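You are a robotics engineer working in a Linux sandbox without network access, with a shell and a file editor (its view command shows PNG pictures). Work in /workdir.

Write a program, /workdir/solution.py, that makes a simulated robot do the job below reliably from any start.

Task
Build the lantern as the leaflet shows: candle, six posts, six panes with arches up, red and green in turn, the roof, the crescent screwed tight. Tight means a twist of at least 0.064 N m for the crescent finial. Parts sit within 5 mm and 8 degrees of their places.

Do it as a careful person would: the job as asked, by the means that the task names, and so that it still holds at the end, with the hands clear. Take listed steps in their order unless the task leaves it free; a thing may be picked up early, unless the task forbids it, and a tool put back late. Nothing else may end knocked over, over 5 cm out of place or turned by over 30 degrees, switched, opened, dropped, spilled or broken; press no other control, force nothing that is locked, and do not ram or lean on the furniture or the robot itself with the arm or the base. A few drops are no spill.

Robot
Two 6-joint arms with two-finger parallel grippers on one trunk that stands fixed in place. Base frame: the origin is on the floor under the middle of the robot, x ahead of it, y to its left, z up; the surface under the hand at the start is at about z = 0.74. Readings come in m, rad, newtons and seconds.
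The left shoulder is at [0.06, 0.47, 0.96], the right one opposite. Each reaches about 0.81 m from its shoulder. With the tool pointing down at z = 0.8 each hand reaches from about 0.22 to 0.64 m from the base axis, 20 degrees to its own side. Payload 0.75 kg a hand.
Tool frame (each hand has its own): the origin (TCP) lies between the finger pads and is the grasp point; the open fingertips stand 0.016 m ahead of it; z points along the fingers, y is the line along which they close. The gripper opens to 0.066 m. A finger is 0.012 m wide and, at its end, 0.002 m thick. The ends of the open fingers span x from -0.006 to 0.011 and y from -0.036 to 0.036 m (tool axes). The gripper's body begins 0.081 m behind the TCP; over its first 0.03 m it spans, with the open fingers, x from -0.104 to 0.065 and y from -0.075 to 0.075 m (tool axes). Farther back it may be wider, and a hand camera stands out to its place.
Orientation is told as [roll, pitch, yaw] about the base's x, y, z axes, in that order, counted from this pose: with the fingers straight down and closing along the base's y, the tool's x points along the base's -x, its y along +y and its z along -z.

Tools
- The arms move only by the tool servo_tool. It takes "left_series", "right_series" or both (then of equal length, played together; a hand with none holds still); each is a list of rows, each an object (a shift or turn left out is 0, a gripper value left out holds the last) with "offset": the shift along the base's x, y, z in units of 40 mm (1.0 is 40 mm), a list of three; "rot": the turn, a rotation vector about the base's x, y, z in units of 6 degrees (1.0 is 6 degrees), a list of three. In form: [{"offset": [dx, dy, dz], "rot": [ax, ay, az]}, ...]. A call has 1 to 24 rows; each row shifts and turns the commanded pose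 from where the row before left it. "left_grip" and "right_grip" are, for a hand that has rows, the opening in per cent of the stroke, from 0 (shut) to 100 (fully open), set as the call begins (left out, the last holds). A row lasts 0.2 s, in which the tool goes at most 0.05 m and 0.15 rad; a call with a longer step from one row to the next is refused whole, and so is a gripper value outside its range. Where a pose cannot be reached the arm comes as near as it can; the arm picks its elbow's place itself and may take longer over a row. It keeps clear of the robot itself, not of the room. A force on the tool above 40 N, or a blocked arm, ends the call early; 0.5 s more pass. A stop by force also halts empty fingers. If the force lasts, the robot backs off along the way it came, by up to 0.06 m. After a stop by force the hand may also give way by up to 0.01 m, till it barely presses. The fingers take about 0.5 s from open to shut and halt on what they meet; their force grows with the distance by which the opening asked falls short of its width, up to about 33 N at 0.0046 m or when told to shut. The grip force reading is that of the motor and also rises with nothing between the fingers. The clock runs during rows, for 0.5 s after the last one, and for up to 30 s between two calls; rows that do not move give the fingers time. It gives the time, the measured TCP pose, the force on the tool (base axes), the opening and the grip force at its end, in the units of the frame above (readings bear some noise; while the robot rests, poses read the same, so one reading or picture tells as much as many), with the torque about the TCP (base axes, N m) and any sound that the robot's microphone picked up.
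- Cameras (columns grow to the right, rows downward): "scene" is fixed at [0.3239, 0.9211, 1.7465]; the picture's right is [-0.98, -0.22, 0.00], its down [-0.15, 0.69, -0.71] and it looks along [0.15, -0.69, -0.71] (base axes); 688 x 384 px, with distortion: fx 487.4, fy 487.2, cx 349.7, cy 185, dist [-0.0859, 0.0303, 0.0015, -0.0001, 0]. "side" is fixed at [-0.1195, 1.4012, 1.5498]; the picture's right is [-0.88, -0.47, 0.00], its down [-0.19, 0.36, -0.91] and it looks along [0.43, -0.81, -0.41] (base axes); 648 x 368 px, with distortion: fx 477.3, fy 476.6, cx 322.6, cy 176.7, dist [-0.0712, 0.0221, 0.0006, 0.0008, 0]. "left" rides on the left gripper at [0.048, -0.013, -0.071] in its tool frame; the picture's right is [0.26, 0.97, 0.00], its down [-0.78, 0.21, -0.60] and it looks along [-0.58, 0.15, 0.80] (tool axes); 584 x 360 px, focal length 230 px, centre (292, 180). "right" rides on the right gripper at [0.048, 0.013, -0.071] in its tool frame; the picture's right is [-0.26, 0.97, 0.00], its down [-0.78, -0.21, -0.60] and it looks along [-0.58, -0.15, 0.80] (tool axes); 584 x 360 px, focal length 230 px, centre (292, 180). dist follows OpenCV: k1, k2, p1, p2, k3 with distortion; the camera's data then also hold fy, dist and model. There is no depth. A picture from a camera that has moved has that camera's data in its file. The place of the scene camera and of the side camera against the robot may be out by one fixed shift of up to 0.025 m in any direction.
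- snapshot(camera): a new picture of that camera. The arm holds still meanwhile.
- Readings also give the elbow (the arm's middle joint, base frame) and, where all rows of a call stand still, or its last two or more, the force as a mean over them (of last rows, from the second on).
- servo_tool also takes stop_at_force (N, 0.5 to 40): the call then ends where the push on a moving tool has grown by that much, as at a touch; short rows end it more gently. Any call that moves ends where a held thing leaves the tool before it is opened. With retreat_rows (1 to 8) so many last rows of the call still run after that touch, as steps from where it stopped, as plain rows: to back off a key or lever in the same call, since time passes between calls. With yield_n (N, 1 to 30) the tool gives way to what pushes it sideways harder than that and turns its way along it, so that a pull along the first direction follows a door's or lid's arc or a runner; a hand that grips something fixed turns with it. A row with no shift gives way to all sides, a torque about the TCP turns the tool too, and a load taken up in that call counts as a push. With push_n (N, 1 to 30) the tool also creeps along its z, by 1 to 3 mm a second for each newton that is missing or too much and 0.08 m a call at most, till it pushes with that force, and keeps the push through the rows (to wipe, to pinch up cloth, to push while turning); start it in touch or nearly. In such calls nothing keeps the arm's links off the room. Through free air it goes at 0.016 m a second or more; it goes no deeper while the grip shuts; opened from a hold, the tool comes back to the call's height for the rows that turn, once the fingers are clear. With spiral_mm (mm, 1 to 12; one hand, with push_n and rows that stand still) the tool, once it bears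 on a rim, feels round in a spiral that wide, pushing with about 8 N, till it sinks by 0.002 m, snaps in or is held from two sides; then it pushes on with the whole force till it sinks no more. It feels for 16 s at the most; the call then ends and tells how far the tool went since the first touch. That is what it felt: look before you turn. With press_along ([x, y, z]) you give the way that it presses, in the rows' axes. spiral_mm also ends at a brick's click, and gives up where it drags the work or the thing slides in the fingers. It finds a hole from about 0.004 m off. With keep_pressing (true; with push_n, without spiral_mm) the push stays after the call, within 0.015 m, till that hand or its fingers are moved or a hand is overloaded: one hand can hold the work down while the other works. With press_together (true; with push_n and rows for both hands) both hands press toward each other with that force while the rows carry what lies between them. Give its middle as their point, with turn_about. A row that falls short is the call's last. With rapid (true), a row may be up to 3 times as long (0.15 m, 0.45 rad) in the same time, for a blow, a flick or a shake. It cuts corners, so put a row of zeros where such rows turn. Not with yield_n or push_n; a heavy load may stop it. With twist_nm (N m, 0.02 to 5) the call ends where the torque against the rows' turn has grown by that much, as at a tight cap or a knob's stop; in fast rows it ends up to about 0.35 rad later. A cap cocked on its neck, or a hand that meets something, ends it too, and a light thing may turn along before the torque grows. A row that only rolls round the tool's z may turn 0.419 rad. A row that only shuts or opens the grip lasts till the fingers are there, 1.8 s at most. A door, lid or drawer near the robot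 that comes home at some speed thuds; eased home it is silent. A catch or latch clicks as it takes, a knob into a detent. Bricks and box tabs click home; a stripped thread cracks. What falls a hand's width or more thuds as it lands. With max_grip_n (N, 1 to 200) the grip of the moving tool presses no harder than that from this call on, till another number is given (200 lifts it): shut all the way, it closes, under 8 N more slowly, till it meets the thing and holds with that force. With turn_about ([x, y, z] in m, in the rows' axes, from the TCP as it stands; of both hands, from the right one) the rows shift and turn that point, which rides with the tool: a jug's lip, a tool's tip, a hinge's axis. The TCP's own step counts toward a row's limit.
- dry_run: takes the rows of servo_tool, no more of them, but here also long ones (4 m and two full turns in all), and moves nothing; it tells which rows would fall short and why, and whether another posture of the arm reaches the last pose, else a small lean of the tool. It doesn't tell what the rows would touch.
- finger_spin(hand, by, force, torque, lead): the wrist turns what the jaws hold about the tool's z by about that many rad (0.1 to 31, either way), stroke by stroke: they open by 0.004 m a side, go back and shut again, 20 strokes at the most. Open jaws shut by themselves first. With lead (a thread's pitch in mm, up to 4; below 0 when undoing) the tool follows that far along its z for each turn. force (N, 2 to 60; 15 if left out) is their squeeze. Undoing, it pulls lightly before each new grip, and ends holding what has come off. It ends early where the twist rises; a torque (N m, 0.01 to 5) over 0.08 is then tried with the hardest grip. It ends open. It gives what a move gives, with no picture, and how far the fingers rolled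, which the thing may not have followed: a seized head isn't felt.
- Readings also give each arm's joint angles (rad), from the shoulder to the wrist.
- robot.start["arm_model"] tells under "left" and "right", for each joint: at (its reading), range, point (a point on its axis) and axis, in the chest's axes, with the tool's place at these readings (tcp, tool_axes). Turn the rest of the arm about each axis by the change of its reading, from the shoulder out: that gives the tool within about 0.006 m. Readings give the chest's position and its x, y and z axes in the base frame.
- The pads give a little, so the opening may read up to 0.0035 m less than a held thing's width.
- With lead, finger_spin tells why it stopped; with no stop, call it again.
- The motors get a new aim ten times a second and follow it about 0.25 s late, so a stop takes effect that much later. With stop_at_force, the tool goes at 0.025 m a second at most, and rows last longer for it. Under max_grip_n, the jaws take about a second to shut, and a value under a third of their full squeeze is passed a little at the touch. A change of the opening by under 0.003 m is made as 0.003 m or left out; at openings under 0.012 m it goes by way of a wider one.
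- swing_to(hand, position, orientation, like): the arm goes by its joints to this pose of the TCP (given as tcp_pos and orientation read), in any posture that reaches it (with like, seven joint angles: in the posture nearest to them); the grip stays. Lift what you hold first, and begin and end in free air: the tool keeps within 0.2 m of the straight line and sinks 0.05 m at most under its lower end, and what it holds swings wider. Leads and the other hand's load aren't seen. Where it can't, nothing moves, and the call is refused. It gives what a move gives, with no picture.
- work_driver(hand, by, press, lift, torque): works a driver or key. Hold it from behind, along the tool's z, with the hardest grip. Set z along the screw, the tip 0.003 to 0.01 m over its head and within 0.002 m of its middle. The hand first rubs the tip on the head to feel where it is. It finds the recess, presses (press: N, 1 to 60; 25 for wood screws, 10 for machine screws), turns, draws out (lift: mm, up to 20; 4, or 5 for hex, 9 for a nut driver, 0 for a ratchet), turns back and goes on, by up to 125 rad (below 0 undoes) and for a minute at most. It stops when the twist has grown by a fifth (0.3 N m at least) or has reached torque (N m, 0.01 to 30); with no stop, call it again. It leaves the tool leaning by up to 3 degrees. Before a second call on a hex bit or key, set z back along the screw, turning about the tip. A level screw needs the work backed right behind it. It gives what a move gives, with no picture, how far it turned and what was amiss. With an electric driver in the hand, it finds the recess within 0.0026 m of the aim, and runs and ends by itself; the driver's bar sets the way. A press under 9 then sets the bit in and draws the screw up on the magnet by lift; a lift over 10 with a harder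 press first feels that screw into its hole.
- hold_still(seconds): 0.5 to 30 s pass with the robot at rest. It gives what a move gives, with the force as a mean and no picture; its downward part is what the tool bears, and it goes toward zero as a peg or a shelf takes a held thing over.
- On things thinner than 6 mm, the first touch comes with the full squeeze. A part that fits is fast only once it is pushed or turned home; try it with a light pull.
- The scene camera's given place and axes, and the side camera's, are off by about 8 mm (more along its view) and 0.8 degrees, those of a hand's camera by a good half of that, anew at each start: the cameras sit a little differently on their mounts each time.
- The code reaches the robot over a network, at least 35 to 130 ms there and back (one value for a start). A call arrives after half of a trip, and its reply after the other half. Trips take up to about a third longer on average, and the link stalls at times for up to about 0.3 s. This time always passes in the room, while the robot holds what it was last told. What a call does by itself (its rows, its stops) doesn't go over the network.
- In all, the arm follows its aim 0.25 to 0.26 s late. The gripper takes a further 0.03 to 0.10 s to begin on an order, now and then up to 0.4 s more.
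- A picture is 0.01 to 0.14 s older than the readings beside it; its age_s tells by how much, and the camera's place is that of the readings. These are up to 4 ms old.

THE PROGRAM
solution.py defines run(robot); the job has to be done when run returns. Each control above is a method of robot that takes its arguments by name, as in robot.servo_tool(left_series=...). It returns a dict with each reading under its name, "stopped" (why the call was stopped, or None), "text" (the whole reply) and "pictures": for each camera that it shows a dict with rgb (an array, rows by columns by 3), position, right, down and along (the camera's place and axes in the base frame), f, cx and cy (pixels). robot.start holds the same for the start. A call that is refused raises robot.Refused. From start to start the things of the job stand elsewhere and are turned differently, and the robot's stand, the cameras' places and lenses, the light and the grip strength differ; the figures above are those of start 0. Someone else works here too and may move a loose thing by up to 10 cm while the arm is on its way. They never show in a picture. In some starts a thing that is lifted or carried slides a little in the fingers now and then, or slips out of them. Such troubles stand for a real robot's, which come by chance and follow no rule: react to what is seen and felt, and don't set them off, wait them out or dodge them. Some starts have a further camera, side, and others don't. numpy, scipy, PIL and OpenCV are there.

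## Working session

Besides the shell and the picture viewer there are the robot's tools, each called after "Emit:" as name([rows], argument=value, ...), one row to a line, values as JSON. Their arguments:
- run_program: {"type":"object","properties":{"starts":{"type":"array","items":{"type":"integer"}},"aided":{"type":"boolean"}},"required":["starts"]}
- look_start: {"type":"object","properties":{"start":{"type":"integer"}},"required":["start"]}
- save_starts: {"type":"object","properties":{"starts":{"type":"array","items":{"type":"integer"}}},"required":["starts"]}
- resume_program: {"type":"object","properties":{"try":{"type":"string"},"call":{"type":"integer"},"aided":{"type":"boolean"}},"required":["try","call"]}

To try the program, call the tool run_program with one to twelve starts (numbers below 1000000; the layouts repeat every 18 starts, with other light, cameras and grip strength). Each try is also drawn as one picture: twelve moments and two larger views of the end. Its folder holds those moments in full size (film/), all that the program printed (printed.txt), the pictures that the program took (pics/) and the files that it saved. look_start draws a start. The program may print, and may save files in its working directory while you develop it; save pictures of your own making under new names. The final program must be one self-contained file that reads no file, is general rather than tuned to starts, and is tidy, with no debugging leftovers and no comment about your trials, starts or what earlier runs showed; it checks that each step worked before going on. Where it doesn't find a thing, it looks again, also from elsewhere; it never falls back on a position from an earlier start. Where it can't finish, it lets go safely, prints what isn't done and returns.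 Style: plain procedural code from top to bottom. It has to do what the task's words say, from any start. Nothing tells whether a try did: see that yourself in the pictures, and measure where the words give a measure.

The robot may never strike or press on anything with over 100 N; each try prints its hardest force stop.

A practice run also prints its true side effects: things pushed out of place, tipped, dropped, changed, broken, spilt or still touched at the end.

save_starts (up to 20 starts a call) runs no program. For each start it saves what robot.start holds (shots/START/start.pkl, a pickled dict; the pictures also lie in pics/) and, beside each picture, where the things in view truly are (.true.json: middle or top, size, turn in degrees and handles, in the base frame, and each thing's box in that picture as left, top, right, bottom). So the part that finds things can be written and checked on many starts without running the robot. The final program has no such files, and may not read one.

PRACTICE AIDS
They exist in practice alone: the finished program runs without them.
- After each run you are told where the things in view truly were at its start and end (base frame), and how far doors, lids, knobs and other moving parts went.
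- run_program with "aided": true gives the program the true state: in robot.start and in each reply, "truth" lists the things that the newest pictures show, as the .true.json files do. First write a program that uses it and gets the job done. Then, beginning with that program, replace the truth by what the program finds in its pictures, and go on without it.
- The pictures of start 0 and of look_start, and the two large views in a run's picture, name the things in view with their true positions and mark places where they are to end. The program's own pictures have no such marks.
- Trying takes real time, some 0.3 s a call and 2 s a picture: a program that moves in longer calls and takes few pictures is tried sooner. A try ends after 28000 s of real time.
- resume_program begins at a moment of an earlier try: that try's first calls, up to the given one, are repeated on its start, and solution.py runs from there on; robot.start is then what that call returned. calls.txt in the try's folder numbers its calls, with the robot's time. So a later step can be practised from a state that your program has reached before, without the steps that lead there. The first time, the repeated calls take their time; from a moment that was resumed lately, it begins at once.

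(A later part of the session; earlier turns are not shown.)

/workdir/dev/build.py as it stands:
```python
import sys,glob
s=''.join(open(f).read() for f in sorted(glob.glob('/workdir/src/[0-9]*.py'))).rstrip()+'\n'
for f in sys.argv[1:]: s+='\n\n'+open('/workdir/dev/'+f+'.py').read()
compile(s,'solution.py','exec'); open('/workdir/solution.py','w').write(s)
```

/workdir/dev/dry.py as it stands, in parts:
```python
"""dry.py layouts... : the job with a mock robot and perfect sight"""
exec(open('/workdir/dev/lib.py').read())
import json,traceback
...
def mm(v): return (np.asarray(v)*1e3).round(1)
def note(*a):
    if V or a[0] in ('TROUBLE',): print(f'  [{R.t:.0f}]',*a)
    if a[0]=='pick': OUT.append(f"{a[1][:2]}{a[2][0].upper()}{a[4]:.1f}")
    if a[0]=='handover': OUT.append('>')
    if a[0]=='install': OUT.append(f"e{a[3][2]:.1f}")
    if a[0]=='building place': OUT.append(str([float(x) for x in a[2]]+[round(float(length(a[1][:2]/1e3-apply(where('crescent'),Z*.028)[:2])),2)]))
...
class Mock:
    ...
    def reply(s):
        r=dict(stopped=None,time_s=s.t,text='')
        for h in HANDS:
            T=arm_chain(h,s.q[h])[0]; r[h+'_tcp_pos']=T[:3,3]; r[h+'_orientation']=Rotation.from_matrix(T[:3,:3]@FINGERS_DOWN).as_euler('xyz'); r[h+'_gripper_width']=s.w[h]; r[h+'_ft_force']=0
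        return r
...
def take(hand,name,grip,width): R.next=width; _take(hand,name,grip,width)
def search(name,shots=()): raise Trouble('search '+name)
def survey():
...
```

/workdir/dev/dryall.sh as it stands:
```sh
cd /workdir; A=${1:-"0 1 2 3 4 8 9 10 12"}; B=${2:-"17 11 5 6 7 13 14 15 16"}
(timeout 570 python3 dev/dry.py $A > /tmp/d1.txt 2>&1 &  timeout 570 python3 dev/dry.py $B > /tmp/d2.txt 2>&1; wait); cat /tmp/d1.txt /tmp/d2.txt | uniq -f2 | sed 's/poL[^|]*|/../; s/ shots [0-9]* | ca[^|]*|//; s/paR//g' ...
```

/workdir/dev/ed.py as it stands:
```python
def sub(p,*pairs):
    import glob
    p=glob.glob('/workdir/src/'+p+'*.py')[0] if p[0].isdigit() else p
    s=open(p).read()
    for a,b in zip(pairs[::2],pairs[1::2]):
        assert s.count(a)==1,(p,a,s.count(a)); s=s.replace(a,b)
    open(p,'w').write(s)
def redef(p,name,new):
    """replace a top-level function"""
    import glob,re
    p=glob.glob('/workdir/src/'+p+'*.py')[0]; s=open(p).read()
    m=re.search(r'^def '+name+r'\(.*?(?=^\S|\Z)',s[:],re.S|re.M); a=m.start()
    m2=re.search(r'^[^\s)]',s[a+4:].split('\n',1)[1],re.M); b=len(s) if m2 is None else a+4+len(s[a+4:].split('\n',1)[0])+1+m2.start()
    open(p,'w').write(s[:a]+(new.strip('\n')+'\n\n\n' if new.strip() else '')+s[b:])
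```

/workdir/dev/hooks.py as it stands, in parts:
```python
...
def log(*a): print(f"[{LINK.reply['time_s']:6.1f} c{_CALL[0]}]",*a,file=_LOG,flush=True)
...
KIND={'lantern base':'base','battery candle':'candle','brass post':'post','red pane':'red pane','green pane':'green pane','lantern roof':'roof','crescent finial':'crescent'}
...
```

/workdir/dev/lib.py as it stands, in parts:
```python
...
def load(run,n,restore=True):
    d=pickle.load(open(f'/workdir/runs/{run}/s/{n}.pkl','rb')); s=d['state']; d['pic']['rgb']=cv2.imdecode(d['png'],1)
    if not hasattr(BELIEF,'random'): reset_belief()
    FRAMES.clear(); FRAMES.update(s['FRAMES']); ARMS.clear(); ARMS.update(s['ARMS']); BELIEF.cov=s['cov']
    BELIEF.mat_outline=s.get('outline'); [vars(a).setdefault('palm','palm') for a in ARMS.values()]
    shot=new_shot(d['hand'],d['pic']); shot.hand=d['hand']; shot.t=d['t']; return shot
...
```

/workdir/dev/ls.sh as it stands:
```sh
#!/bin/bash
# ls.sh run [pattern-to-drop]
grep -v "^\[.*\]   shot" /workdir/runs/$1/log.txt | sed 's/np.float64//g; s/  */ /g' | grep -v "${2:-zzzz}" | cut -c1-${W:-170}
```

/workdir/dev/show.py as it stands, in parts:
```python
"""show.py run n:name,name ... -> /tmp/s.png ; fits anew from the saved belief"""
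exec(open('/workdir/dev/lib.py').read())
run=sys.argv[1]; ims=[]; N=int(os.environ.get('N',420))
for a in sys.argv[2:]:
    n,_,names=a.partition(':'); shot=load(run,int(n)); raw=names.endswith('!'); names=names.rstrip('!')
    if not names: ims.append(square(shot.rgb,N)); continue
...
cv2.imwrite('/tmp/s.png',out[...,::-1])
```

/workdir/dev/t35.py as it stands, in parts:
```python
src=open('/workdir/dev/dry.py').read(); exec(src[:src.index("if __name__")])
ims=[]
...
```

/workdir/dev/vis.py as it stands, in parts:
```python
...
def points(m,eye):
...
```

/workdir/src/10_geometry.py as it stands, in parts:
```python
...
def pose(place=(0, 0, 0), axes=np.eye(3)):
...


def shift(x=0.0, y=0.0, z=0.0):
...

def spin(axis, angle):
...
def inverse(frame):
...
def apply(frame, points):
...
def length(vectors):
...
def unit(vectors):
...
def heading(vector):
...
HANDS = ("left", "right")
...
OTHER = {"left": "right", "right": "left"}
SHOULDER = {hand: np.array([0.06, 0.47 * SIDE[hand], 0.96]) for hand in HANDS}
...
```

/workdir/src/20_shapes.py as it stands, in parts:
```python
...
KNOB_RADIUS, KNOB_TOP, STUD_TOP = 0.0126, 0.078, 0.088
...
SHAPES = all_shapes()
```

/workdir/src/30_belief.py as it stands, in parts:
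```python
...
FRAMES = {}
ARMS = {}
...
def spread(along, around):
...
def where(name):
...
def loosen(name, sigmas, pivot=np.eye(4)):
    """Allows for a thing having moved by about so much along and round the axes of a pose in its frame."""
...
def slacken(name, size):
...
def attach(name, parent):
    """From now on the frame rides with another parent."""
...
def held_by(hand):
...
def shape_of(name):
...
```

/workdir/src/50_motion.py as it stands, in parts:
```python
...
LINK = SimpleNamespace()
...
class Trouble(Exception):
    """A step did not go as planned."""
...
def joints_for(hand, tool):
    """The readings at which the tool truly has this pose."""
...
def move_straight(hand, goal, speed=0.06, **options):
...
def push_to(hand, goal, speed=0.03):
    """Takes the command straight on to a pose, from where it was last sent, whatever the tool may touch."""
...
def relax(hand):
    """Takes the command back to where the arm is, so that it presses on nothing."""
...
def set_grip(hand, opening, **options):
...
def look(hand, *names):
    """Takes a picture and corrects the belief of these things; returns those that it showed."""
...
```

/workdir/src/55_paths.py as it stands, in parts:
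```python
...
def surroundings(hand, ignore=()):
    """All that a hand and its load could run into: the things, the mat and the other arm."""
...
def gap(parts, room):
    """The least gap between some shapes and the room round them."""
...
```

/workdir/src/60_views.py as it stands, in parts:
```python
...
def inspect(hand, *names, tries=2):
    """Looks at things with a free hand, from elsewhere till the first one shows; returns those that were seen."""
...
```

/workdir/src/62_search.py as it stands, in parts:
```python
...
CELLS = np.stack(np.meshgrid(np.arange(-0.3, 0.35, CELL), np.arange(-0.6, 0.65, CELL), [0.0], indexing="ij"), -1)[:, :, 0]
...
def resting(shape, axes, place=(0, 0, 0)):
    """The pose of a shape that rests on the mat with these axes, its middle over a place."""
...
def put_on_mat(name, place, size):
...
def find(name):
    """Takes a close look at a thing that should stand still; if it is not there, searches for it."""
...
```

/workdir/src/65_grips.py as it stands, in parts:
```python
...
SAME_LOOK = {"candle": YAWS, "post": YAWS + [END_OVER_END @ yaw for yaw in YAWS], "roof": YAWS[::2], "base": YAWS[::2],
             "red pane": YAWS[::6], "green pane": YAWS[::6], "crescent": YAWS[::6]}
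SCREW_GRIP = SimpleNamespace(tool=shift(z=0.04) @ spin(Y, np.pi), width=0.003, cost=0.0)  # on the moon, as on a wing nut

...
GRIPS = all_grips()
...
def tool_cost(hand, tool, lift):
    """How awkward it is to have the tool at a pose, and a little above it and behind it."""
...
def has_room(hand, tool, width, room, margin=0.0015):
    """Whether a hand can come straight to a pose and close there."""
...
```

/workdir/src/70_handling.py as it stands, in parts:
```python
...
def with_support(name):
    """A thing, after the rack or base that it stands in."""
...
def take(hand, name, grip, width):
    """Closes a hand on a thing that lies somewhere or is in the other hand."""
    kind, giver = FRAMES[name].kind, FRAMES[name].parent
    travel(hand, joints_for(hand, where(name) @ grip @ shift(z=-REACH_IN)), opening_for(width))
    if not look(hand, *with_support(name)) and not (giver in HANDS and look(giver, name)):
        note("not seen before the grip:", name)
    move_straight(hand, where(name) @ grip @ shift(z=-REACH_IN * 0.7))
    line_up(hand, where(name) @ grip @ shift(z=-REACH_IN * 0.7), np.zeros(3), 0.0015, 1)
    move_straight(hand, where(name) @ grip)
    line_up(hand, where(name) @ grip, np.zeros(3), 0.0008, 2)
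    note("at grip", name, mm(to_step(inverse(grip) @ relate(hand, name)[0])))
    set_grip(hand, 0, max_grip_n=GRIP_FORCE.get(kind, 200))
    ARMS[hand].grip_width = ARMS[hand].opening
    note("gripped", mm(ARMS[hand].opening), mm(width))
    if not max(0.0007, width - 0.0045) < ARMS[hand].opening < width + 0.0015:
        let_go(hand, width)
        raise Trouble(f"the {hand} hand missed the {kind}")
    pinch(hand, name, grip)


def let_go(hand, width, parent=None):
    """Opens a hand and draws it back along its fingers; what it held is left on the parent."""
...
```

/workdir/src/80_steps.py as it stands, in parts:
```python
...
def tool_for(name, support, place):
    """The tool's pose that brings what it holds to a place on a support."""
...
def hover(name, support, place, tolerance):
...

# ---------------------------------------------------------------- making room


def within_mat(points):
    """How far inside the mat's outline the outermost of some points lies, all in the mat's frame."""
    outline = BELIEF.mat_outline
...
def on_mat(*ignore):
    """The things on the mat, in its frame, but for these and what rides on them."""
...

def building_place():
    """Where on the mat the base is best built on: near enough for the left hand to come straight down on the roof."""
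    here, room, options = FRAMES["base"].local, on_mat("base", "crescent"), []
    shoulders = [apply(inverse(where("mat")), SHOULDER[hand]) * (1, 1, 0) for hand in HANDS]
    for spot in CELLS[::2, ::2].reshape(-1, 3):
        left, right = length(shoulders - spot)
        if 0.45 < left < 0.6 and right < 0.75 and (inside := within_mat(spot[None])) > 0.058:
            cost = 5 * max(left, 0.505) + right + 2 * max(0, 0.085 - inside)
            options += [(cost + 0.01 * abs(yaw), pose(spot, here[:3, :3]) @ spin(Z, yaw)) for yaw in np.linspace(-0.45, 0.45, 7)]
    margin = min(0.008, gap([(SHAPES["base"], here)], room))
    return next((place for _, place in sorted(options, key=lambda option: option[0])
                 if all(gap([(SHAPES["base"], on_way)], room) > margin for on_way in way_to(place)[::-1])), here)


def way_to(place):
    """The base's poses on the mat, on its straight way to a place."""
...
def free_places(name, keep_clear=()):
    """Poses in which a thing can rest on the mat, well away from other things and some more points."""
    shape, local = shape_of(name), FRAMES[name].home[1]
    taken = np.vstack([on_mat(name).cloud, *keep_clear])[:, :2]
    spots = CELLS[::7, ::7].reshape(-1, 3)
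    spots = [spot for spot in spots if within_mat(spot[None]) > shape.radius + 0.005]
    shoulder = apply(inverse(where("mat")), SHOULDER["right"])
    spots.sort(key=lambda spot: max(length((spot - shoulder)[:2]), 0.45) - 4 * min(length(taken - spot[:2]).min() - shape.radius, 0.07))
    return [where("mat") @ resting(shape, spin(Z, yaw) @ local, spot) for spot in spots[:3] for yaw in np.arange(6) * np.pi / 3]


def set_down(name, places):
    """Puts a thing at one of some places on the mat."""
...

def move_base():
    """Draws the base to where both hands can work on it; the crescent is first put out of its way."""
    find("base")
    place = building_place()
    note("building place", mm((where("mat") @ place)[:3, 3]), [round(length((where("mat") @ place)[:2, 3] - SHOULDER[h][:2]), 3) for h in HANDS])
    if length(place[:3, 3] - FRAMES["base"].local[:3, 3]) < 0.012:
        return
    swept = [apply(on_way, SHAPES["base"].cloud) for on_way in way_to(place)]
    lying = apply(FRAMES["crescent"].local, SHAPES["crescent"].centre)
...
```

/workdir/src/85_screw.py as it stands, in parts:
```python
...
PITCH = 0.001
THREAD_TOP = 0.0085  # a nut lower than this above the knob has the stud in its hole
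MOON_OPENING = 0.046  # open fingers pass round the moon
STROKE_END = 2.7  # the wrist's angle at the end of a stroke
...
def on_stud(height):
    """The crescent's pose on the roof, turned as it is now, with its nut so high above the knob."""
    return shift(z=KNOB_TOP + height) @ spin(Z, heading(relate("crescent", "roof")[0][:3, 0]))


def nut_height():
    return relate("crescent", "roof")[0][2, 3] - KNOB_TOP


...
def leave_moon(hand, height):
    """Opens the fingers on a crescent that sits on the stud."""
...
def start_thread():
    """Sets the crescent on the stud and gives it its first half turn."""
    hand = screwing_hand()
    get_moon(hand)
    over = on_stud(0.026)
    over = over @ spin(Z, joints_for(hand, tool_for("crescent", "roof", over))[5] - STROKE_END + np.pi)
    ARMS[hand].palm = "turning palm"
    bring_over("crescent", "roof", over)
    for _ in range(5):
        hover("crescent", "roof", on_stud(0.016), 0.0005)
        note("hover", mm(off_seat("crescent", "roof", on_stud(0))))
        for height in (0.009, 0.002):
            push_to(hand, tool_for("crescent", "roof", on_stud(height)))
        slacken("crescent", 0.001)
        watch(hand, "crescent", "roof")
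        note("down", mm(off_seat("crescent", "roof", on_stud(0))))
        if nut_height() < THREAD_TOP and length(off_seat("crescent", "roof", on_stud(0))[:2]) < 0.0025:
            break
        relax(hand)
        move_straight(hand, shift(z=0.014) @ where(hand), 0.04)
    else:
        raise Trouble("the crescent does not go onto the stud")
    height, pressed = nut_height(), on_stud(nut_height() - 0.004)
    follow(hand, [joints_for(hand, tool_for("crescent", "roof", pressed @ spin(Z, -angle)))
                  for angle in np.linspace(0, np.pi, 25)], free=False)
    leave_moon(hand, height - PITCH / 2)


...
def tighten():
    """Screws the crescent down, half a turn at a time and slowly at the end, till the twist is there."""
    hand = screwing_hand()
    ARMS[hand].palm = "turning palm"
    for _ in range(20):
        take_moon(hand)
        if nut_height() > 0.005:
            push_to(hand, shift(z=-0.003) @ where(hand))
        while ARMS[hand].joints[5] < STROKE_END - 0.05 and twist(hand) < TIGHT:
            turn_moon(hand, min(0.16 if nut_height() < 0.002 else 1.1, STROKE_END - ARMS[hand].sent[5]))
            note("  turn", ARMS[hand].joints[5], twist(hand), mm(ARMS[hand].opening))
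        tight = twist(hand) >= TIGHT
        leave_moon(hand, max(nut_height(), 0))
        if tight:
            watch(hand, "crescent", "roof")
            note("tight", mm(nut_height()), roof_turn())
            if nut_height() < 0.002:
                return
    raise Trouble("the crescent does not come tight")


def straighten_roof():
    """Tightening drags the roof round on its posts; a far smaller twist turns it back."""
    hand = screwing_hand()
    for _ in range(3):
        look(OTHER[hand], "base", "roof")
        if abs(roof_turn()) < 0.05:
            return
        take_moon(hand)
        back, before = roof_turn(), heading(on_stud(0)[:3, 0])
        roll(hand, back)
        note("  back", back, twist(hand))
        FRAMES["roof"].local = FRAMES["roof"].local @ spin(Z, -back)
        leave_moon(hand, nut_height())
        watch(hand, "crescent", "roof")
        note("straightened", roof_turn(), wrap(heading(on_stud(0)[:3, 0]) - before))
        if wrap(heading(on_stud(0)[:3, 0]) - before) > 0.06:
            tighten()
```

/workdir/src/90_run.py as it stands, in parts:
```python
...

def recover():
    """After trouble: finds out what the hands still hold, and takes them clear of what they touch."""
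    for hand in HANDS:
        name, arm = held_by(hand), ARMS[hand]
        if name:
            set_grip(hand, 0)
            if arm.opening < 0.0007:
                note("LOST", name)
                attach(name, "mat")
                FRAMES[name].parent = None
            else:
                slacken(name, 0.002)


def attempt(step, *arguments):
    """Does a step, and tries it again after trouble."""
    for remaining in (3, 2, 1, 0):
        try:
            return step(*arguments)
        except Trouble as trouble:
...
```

```bash
cd /workdir; bash dev/ls.sh 032_start2 "  turn" | tail -n +41 | head -60; cat dev/e13.py; sed -n 1,12p runs/032_start2/calls.txt | cut -c1-200; tail -3 runs/032_start2/calls.txt | cut -c1-200
```

```text
[1349.6 c992] turn 0.64 0.01 2.2
[1352.0 c993] turn 1.75 0.06 2.2
[1354.1 c994] turn 2.69 0.05 2.2
[1362.8 c1000] moon 2.11 [-0.14 0.51 0.07 2.48 -4.79 0.14] roof -0.13
[1366.3 c1002] turn 0.65 0.07 2.2
[1367.5 c1003] turn 0.8 -0.0 2.2
[1368.7 c1004] turn 0.96 -0.0 2.2
[1369.8 c1005] turn 1.13 0.06 2.2
[1371.0 c1006] turn 1.28 0.06 2.2
[1372.1 c1007] turn 1.45 0.06 2.2
[1373.3 c1008] turn 1.61 0.07 2.2
[1374.4 c1009] turn 1.76 0.03 2.2
[1375.6 c1010] turn 1.93 0.05 2.2
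[1376.8 c1011] turn 2.09 0.03 2.2
[1377.9 c1012] turn 2.25 0.03 2.2
[1379.1 c1013] turn 2.41 0.08 2.2
[1380.2 c1014] turn 2.56 0.08 2.2
[1381.2 c1015] turn 2.69 0.14 2.2
[1391.8 c1023] moon 1.81 [-0.1 -0.78 -0.41 -2.49 -3.91 -3.02] roof -0.16
[1394.1 c1025] turn -0.32 0.1 2.2
[1395.2 c1026] turn -0.17 0.32 2.7
[1397.3 c1030] tight 1.98 -0.19
[1397.3 c1030] CHECKPOINT tight call 1030
[1401.2 c1036] moon 1.89 [ 0.47 0.3 3.23 -2.69 0.33 -1.14] roof -0.19
[1403.5 c1038] back -0.19 -0.09
[1405.4 c1042] straightened -0.16 0.0
[1408.4 c1047] moon 2.15 [ 0.11 -0.24 -0.13 -0.07 -1.29 -0.46] roof -0.16
[1410.6 c1049] back -0.16 -0.01
[1412.7 c1053] straightened 0.0 -0.0
[1412.7 c1054] CHECKPOINT straight call 1054
def run(robot):
    s=start_no(); resume(robot,f'/workdir/runs/027_start{s}/cp_over.pkl')
    attempt(start_thread); checkpoint('started'); attempt(tighten); checkpoint('tight'); attempt(straighten_roof); checkpoint('straight')
    for hand in HANDS: ARMS[hand].palm='palm'
    for hand in HANDS: park(hand)
run=guarded(run)
1 1.6 s swing_to
2 3.1 s swing_to
3 5.7 s servo_tool
4 5.8 s snapshot
5 9.3 s servo_tool
6 9.3 s snapshot
7 12.5 s servo_tool
8 12.5 s snapshot
9 18.1 s servo_tool
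10 18.1 s snapshot
11 21.0 s servo_tool
12 21.0 s snapshot
1054 1413.1 s snapshot
1055 1417.4 s servo_tool
1056 1420.0 s servo_tool
```

```bash
cd /workdir; python3 - <<'E'
import json,glob
for f in sorted(glob.glob('shots/2/pics/*scene*.true.json')):
    d=json.load(open(f)); print(d.keys())
    for t in d['things']:
        if 'post' not in t['name'] and 'pane' not in t['name']: print({k:v for k,v in t.items() if k!='box'})
    for k in d:
        if k!='things': print(k,str(d[k])[:1500])
E
grep -n "candle" runs/025_start2/log.txt | sed -n 1,60p | cut -c1-120 | grep shot | tail -12
```

```text
dict_keys(['time_s', 'things'])
{'name': 'lantern base', 'centre': [0.546, 0.086, 0.768], 'size': [0.188, 0.163, 0.032], 'yaw': -87.0, 'tilt': 0, 'foot_top_z': [0.752, 0.784]}
{'name': 'battery candle', 'centre': [0.328, 0.202, 0.785], 'size': [0.038, 0.038, 0.066], 'yaw': 64.0, 'tilt': 0, 'foot_top_z': [0.752, 0.818]}
{'name': 'lantern roof', 'centre': [0.505, 0.394, 0.796], 'size': [0.169, 0.146, 0.088], 'yaw': 70.0, 'tilt': 0, 'foot_top_z': [0.752, 0.84]}
{'name': 'crescent finial', 'centre': [0.577, -0.133, 0.761], 'size': [0.034, 0.027, 0.054], 'yaw': -154.0, 'tilt': 107, 'foot_top_z': [0.74, 0.782]}
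time_s 0.0
40:[  86.0 c47]   shot 21 right candle 0.74/61/s1.6
45:[  92.9 c54]   shot 22 right candle 0.65/66/s3.9 MOVED
47:[  92.9 c55]   shot 23 left candle X0.44/78/s1.9
52:[  97.5 c57]   shot 24 left candle 0.62/75/s2.9 MOVED
55:[ 103.8 c60]   shot 25 left candle 0.61/75/s1.0
58:[ 109.3 c65]   shot 26 left candle 0.59/90/s2.7 MOVED
61:[ 111.0 c67]   shot 27 left candle 0.62/89/s0.5
63:[ 118.4 c69]   shot 28 right candle 0.63/53/s1.0
65:[ 119.8 c71]   shot 29 left candle 0.60/89/s0.7
67:[ 119.8 c72]   shot 30 right candle 0.68/54/s0.5 MOVED
72:[ 128.6 c81]   shot 31 right candle 0.72/67/s2.4
74:[ 128.6 c82]   shot 32 left candle 0.74/77/s1.4
```

View /workdir/runs/032_start2/film.png

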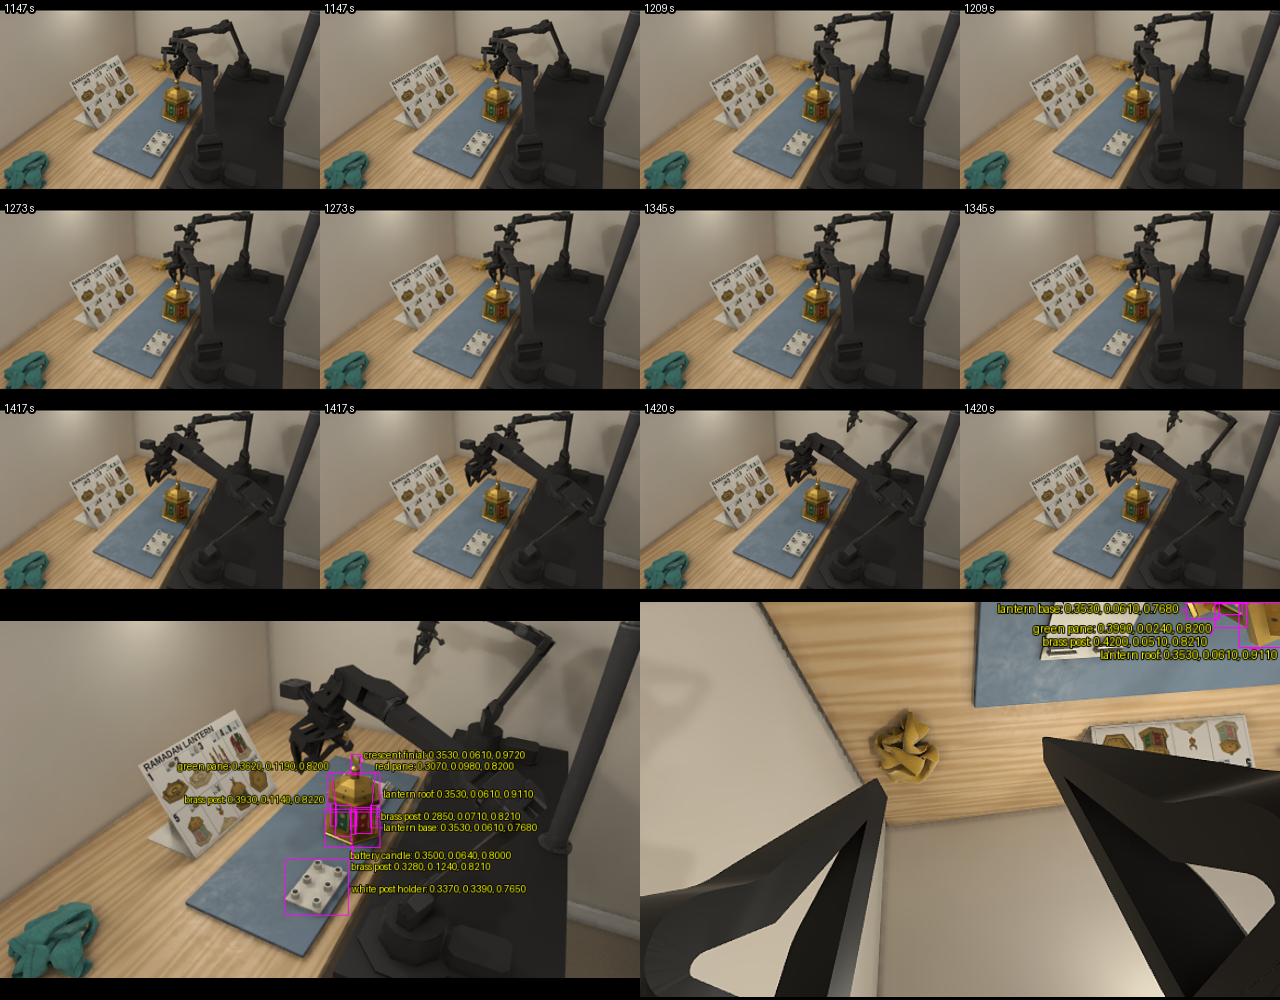

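```bash
cd /workdir; grep -H -B4 "seat candle" runs/*/log.txt | grep -v "   shot" | grep "seat\|down\|hover" | sed 's/runs\///; s/log.txt//; s/  */ /g' | cut -c1-130 | tail -50; grep -H "hover candle" -A2 runs/*/log.txt | grep -v shot| sed 's/runs\///; s/log.txt//; s/  */ /g' | cut -c1-110 | tail -50
```

```text
025_start2/:[ 92.9 c55] seat candle [ 0.23 -3.38 5.11 -93.85 -117.84 0.59]
025_start2/:[ 128.6 c82] seat candle [ -0.27 -0.6 1.84 -47.7 0.89 -0.42]
025_start5/:[ 94.8 c54] seat candle [ 0.62 -0.07 1.73 -23.76 -29.64 -0.1 ]
025_start7/:[ 101.8 c58] seat candle [ 0.77 -0.1 2.19 1.75 -33.76 0.21]
010_start3/:[ 67.3 c49] hover candle [-0.74 0.13 7.85 7.3 10.76 -4.45]
010_start3/-[ 68.3 c50] pushed 2.0 [ 0.02 -0.83 2.53 3.21 10.67 -0.39] [-1.0, 0.1, 7.0] 36.5
010_start3/-[ 69.3 c51] pushed -1.0 [ 0.07 -0.68 1.44 5.18 10.67 1.65] [-13.9, 15.1, 8.7] 36.5
--
025_start2/:[ 87.3 c48] hover candle [0.05 0.18 7. ]
025_start2/-[ 88.2 c49] down [2.24 0.3 3.23] [1.3, 0.2, 8.1]
025_start2/-[ 89.2 c50] down [2.11 0.37 3.33] [-8.7, 6.4, 4.0]
--
025_start2/:[ 123.0 c75] hover candle [ 0.55 -0.05 11.21]
025_start2/-[ 124.2 c76] down [1.18 0.53 3.94] [10.3, -6.5, 12.3]
025_start2/-[ 125.2 c77] down [1.16 0.5 3.82] [0.2, 0.3, 10.9]
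--
025_start5/:[ 88.3 c47] hover candle [-0.05 -0.44 10.23]
025_start5/-[ 89.5 c48] down [0.15 0.81 2.22] [6.3, -2.7, 10.0]
025_start5/-[ 90.5 c49] down [0.29 0.77 2.13] [4.1, -2.9, 10.8]
--
025_start7/:[ 95.8 c51] hover candle [ 0.83 -1.56 5.63]
025_start7/-[ 96.8 c52] down [0.15 0.69 3.22] [-3.9, -5.0, 9.3]
025_start7/-[ 97.9 c53] down [0.36 0.94 3.12] [-1.1, -0.9, 10.7]
```

```bash
cd /workdir; for s in 5 7; do grep -B6 "seat candle" runs/025_start$s/log.txt | grep "shot.*candle" | cut -c1-80; done; N=420 python3 dev/show.py 025_start2 31:candle! 32:candle! 32:candle,base; cp /tmp/s.png /tmp/s1.png
```

```text
[  94.8 c53]   shot 22 right candle 0.74/76/s1.8
[  94.8 c54]   shot 23 left candle 0.68/76/s1.3
[ 101.8 c57]   shot 22 left candle 0.73/75/s1.8
[ 101.8 c58]   shot 23 right candle 0.74/76/s2.2
31 [(np.float64(0.73), 67, np.float64(2.4), array([  0.8,  -0.6,   2.5,   1.6, -49.2,  -0.1]))]
32 [(np.float64(0.75), 77, np.float64(1.8), array([ 0.6,  0.2,  0.6, -4.5, -4.5, -0.1]))]
32 [(np.float64(0.75), 77, np.float64(1.8), array([ 0.6,  0.2,  0.6, -4.5, -4.5, -0.1])), (np.float64(0.78), 351, np.float64(1.5), array([-0. , -0.6,  0.2, -1.9,  1.3, -2. ]))]
```

View /tmp/s1.png

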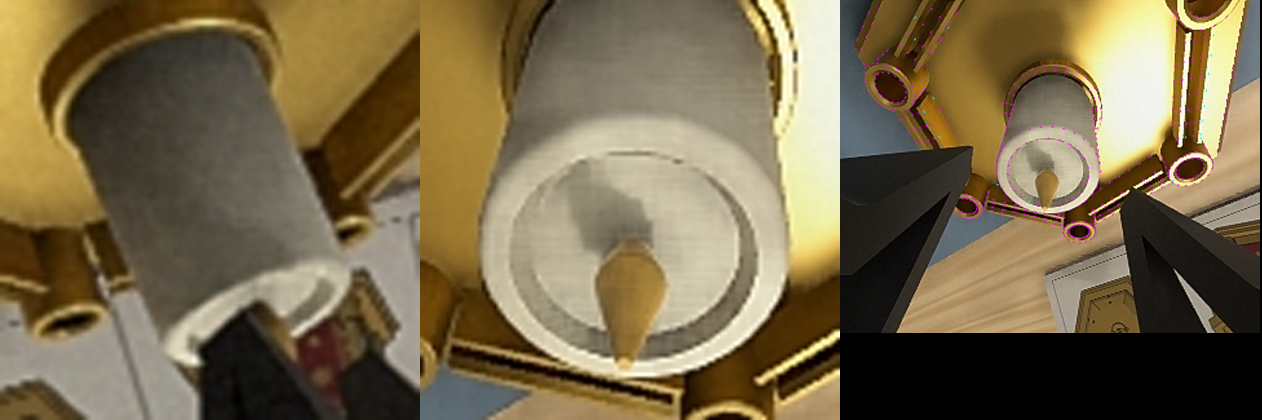

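```bash
cd /workdir; grep -h "not seen before" runs/*/log.txt | sed 's/.*grip://' | sort | uniq -c; grep -h "TROUBLE" runs/02*/log.txt | sed 's/.*TROUBLE//' | sort | uniq -c; cat > /tmp/e.py <<'E'
import sys; sys.path.insert(0,'/workdir/dev')
from ed import *
sub('85','''THREAD_TOP = 0.0085  # a nut lower than this above the knob has the stud in its hole
''','''NUT_SEAT = KNOB_TOP + 0.002  # where the pictures show the foot of a nut that is right down
THREAD_TOP = 0.007  # a nut lower than this has the stud in its hole
NEARLY_DOWN = 0.0018
''',
'''    """The crescent's pose on the roof, turned as it is now, with its nut so high above the knob."""
    return shift(z=KNOB_TOP + height)''','''    """The crescent's pose on the roof, turned as it is now, with its nut so high above its seat."""
    return shift(z=NUT_SEAT + height)''',
'[0][2, 3] - KNOB_TOP','[0][2, 3] - NUT_SEAT',
'''    for _ in range(5):
        hover("crescent", "roof", on_stud(0.016), 0.0005)
''','''    for _ in range(5):
        move_straight(hand, tool_for("crescent", "roof", on_stud(0.02)))
        hover("crescent", "roof", on_stud(0.014), 0.0005)
''',
'for height in (0.009, 0.002):','for height in (0.007, 0.0):',
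'over = on_stud(0.026)','over = on_stud(0.028)',
'''    set_grip(hand, 0)
    if not 0.0007 < arm.opening < 0.0065:
        set_grip(hand, MOON_OPENING)
        raise Trouble(f"the {hand} hand missed the moon")
''','''    for _ in range(3):
        set_grip(hand, 0)
        if 0.0007 < arm.opening < 0.004:
            return
        higher = 0.003 if arm.opening > 0.0007 else -0.003
        note("  regrip", mm(arm.opening))
        set_grip(hand, 0.016)
        move_straight(hand, shift(z=higher) @ where(hand))
    set_grip(hand, MOON_OPENING)
    raise Trouble(f"the {hand} hand missed the moon")
''',
'if nut_height() > 0.005:','if nut_height() > 0.004:',
'0.16 if nut_height() < 0.002 else 1.1','0.16 if nut_height() < NEARLY_DOWN else 1.1',
'leave_moon(hand, max(nut_height(), 0))','leave_moon(hand, max(nut_height(), -0.0005))',
'if nut_height() < 0.002:','if nut_height() < NEARLY_DOWN:')
sub('65','shift(z=0.04) @ spin(Y, np.pi), width=0.003','shift(z=0.041) @ spin(Y, np.pi), width=0.003')
redef('80','building_place','''
def site_cost(spot):
    """How ill a spot on the mat suits the lantern: the left hand is to come straight down on its top."""
    left, right = (length(apply(where("mat"), spot)[:2] - SHOULDER[hand][:2]) for hand in HANDS)
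    return 5 * max(left, 0.505) + 5 * max(0, 0.45 - left) + right + 2 * max(0, 0.085 - within_mat(spot[None]))


def building_place():
    """The best pose on the mat that the base can be drawn to; None if it is hardly better than where it is."""
    here, room = FRAMES["base"].local, on_mat("base", "crescent")
    margin, enough = min(0.008, gap([(SHAPES["base"], here)], room)), site_cost(here[:3, 3]) - 0.07
    spots = [spot for spot in CELLS[::2, ::2].reshape(-1, 3) if within_mat(spot[None]) > 0.058 and site_cost(spot) < enough]
    places = (pose(spot, here[:3, :3]) @ spin(Z, yaw) for spot in sorted(spots, key=site_cost) for yaw in (0, 0.15, -0.15, 0.3, -0.3, 0.45, -0.45))
    return next((place for place in places if all(gap([(SHAPES["base"], on_way)], room) > margin for on_way in way_to(place)[::-1])), None)
''')
sub('80','''    """Poses in which a thing can rest on the mat, well away from other things and some more points."""
    shape, local = shape_of(name), FRAMES[name].home[1]
''','''    """Poses in which a thing can rest on the mat as it did, well away from other things and some more points.

    What stands upright is put near the left hand, which then needs no help with it.
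    """
    shape, local = shape_of(name), FRAMES[name].home[1]
''','SHOULDER["right"])\n    spots.sort','SHOULDER["left" if local[2, 2] > 0.9 else "right"])\n    spots.sort')
redef('80','move_base','''
def drag_grip(place):
    """The hand, grip and width with which to draw the base to a place; an arm pulls hardest toward its shoulder."""
    options = []
    for hand in HANDS:
        room = surroundings(hand, ["base", OTHER[hand]])
        for grip, same in product(GRIPS["base"], SAME_LOOK["base"]):
            start, end = (frame @ same @ grip.tool for frame in (where("base"), where("mat") @ place))
            way = unit((end - start)[:3, 3])
            cost = (tool_cost(hand, start, 0.01) + tool_cost(hand, end, 0.01) - way @ unit((start - where("base"))[:3, 3])
                    + 6 * abs(np.cross(start[:3, 3] - SHOULDER[hand], way)[2]))
            if cost < 8 and all(has_room(hand, tool, grip.width, room) for tool in (start, end)):
                options.append((cost, hand, same @ grip.tool, grip.width))
    if not options:
        raise Trouble("no grip on the base is within reach")
    return min(options, key=lambda option: option[0])[1:]


def leave_base(hand):
    relax(hand)
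    let_go(hand, GRIPS["base"][0].width, "mat")
    loosen("mat", spread((0, 0, 0.001), 0))
    local = FRAMES["base"].local
    put_on_mat("base", resting(SHAPES["base"], spin(Z, heading(local[:3, 0])), local[:3, 3]), 0.004)


def draw_base(place):
    """Draws the base over the mat by one of its slots, with the command ahead of the hand and a little above it."""
    hand, grip, width = drag_grip(place)
    note("base grip", hand, joints_for(hand, where("base") @ grip))
    take(hand, "base", grip, width)
    goal, lead = where("mat") @ place @ inverse(FRAMES["base"].local), np.zeros(3)
    push_to(hand, shift(z=DRAG_LIFT) @ where(hand))
    for _ in range(4):
        push_to(hand, pose(lead + Z * DRAG_LIFT) @ goal, 0.05)
        behind = (goal - where(hand))[:3, 3] * (1, 1, 0)
        note("drawn", mm(behind), mm(where("base")[2, 3]), LINK.reply[hand + "_ft_force"])
        if length(behind) < 0.006 or length(lead) > 0.03:
            break
        lead = unit(lead + behind) * min(length(lead + behind), 0.035)
    leave_base(hand)
    look(hand, "base")


def move_base():
    """Brings the base to where both hands can work on it; the crescent is first put out of its way."""
    for _ in range(3):
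        find("base")
        place = building_place()
        note("base at", [round(length(where("base")[:2, 3] - SHOULDER[h][:2]), 3) for h in HANDS])
        if place is None:
            return
        note("building place", mm((where("mat") @ place)[:3, 3]), [round(length((where("mat") @ place)[:2, 3] - SHOULDER[h][:2]), 3) for h in HANDS])
        swept = [apply(on_way, SHAPES["base"].cloud) for on_way in way_to(place)]
        if FRAMES["crescent"].parent == "mat":
            FRAMES["crescent"].home = ("mat", FRAMES["crescent"].local)
        if length((np.vstack(swept) - apply(FRAMES["crescent"].home[1], SHAPES["crescent"].centre))[:, :2]).min() < 0.034:
            set_down("crescent", free_places("crescent", swept))
            find("base")
        draw_base(place)
    find("base")
''')
sub('80','''# ---------------------------------------------------------------- making room

''','''# ---------------------------------------------------------------- making room

DRAG_LIFT = 0.012

''')
sub('70','''    if not look(hand, *with_support(name)) and not (giver in HANDS and look(giver, name)):
        note("not seen before the grip:", name)
''','''    if not look(hand, *with_support(name)):
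        note("not seen before the grip:", name)
        if giver in HANDS:
            look(giver, name)
        elif not inspect(OTHER[hand], name, *with_support(name)[:-1]):
            raise Trouble(f"the {kind} is not where it was")
''','''    ARMS[hand].grip_width = ARMS[hand].opening
''','')
redef('90','recover','''
def recover():
    """After trouble: finds out what the hands still hold, and lets go of what they should not."""
    for hand, arm in ARMS.items():
        name = held_by(hand)
        arm.palm = "palm"
        with suppress(Trouble):
            relax(hand)
            if name == "base":
                leave_base(hand)
            elif name:
                set_grip(hand, 0)
                slacken(name, 0.002)
                if arm.opening < 0.0007:
                    note("LOST", name)
                    attach(name, None)
            elif arm.opening < 0.04:
                let_go(hand, arm.opening)
''')
E
python3 /tmp/e.py; python3 - <<'E'
import sys; sys.path.insert(0,'/workdir/dev')
from ed import *
sub('/workdir/dev/dry.py',"r[h+'_ft_force']=0","r[h+'_ft_force']=0; r[h+'_moment']=np.array([0,0,.3*('crescent' in FRAMES and FRAMES['crescent'].parent=='roof' and nut_height()<-.0003)])",
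"def search(name","""_tm=take_moon
def take_moon(hand): R.next=.003; _tm(hand)
_st=start_thread
def start_thread(): _st(); OUT.append('thread')
def search(name""")
E
timeout 500 python3 dev/dry.py 2
```

```text
      1  install the candle does not sit right
      2  install the green pane does not go into its seat
      2  install the green pane does not sit right
      3  install the left hand missed the red pane
      2  install the red pane does not sit right
      1  move_base stopped in row 17 (right hand): the arm was blocked; the commanded pose is now the measured one
      3  move_base the base did not come along
2 cpu 59 sim 610 shots 158 | caL0.4 e1.1 | [0.503, 0.595, 0.3] | poL0.2 e1.1 poL0.2 e1.2 poL0.2 e1.4 poL0.0 e1.4 poL0.0 e1.5 poL0.0 e1.6 | paL0.4 e1.6 paR1.0 > e1.8 paR0.4 e1.1 paR0.4 e1.3 paR0.2 e1.2 paR0.2 e1.2 | roL0.2 e1.4 | crR0.5 > thread | |
```

```bash
cd /workdir; python3 - <<'E'
import json,glob,collections
c=collections.Counter()
for f in glob.glob('shots/*/pics/*.true.json'):
    for t in json.load(open(f))['things']: c[t['name'],t.get('tilt')]+=1
print(c)
E
cat >> dev/hooks.py <<'E'
def truth_note(tag,kinds=None):
    L=LINK.robot.truth
    if not L: return
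    L=L['things'] if isinstance(L,dict) else L
    b=[t for t in L if t['name']=='lantern base']
    if not b: return
    b=b[0]; out=[]
    for t in L:
        d=np.array(t['centre'])-b['centre']
        if t is not b and t['name'] in KIND and length(d[:2])<.09 and (kinds is None or KIND[t['name']] in kinds):
            out.append(f"{KIND[t['name']][:3]} r{length(d[:2])*1e3:.0f} z{t['centre'][2]*1e3:.0f} t{t['tilt']}"+(f" y{(t['yaw']-b['yaw']+30)%60-30:.0f}" if 'roof' in t['name'] else ''))
    log('TRUTH',tag,b['centre'][:2],'; '.join(out))
_is_seated=is_seated
def is_seated(name,support,seat): truth_note(name,[FRAMES[name].kind]); return _is_seated(name,support,seat)
E
bash dev/dryall.sh "0 1 3 4 8 9 10" "17 11 5 6 7 14"
```

```text
Counter({('brass post', 0): 432, ('red pane', 2): 216, ('green pane', 2): 216, ('lantern base', 0): 72, ('battery candle', 0): 72, ('lantern roof', 0): 72, ('crescent finial', 107): 64, ('crescent finial', 0): 8})
0 cpu 60 sim 712 [0.528, 0.669, 0.13] | .. 1.0 > e1.5 1.0 > e1.7 1.0 > e1.4 0.6 e0.8 0.6 e0.9 1.0 > e1.7 | roL0.2 e1.3 | crR0.3 > thread | |
1 cpu 54 sim 671 [0.502, 0.666, 0.24] | .. paL0.4 e1.8 1.0 > e1.5 0.6 e1.0 1.0 > e1.3 0.6 e1.1 1.0 > e1.6 | roL0.2 e1.4 | crR0.5 > thread | |
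3 cpu 62 sim 644 [0.511, 0.574, 0.19] | .. 1.0 > e1.6 1.0 > e1.2 0.4 e1.3 0.2 e1.1 0.0 e1.2 0.2 e1.3 | roL0.2 e1.3 | crR0.1 > thread | |
4 cpu 64 sim 669 [0.505, 0.634, 0.15] | .. 1.0 > e1.6 1.0 > e1.8 0.6 e1.1 0.6 e1.2 0.4 e1.0 0.4 e1.1 | roL0.2 e1.4 | crR0.1 > thread | |
8 cpu 62 sim 614 [0.518, 0.599, 0.35] | .. 1.0 > e1.6 1.0 > e1.7 0.4 e1.2 0.4 e1.2 0.2 e1.1 0.2 e1.1 | roL0.2 e1.3 | crR0.3 > thread | |
9 cpu 54 sim 591 [0.506, 0.598, 0.16] | .. 1.0 > e1.8 0.6 e1.0 0.4 e1.3 0.6 e1.1 0.4 e1.3 0.0 e1.1 | roL0.2 e1.4 | crR0.3 > thread | |
10 cpu 54 sim 624 [0.503, 0.595, 0.03] crL0.0 | .. paL0.4 e1.6 1.0 > e1.8 0.4 e1.0 0.4 e1.3 0.2 e1.2 0.2 e1.2 | roL0.2 e1.4 | crL0.0 thread | |
17 cpu 59 sim 666 [0.537, 0.651, 0.18] | .. 1.0 > e1.4 1.0 > e1.7 0.6 e1.0 0.6 e1.0 0.6 e1.0 0.6 e1.1 | roL0.4 e1.5 | crR0.1 > thread | |
11 cpu 54 sim 727 [0.503, 0.716, 0.14] | .. 1.0 > e1.6 1.0 > e1.8 1.0 > e1.5 1.0 > e1.0 1.0 > e1.4 1.0 > e1.8 | roL0.2 e1.4 | crR0.3 > thread | |
5 cpu 69 sim 659 [0.503, 0.65, 0.13] crR0.1 | .. 1.0 > e1.7 1.0 > e1.2 0.6 e1.0 0.6 e1.0 0.6 e1.1 0.6 e1.0 | roL0.2 e1.4 | crR0.1 > thread | |
6 cpu 58 sim 645 [0.505, 0.634, 0.3] | .. 1.0 > e1.6 1.0 > e1.2 0.6 e1.1 0.6 e1.1 0.4 e1.0 0.4 e1.1 | roL0.2 e1.4 | crR0.5 > thread | |
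7 cpu 65 sim 620 [0.51, 0.563, 0.14] | .. 0.6 e0.9 1.0 > e1.2 0.4 e1.4 0.2 e1.2 0.0 e1.3 0.0 e1.2 | roL0.2 e1.4 | crR0.5 > thread | |
14 cpu 60 sim 635 [0.503, 0.658, 0.11] crL0.2 | .. 1.0 > e1.6 1.0 > e1.8 0.6 e0.9 0.6 e0.9 0.6 e1.0 0.6 e1.0 | roL0.2 e1.4 | crL0.0 thread | |
```

```bash
cd /workdir; python3 dev/build.py hooks full; (nohup bash -c 'for i in $(seq 200); do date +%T; free -m | sed -n 2p; top -bn1 | sed -n 8,12p; sleep 120; done' > /tmp/mon.txt 2>&1 &)
```

```text
(no output)
```

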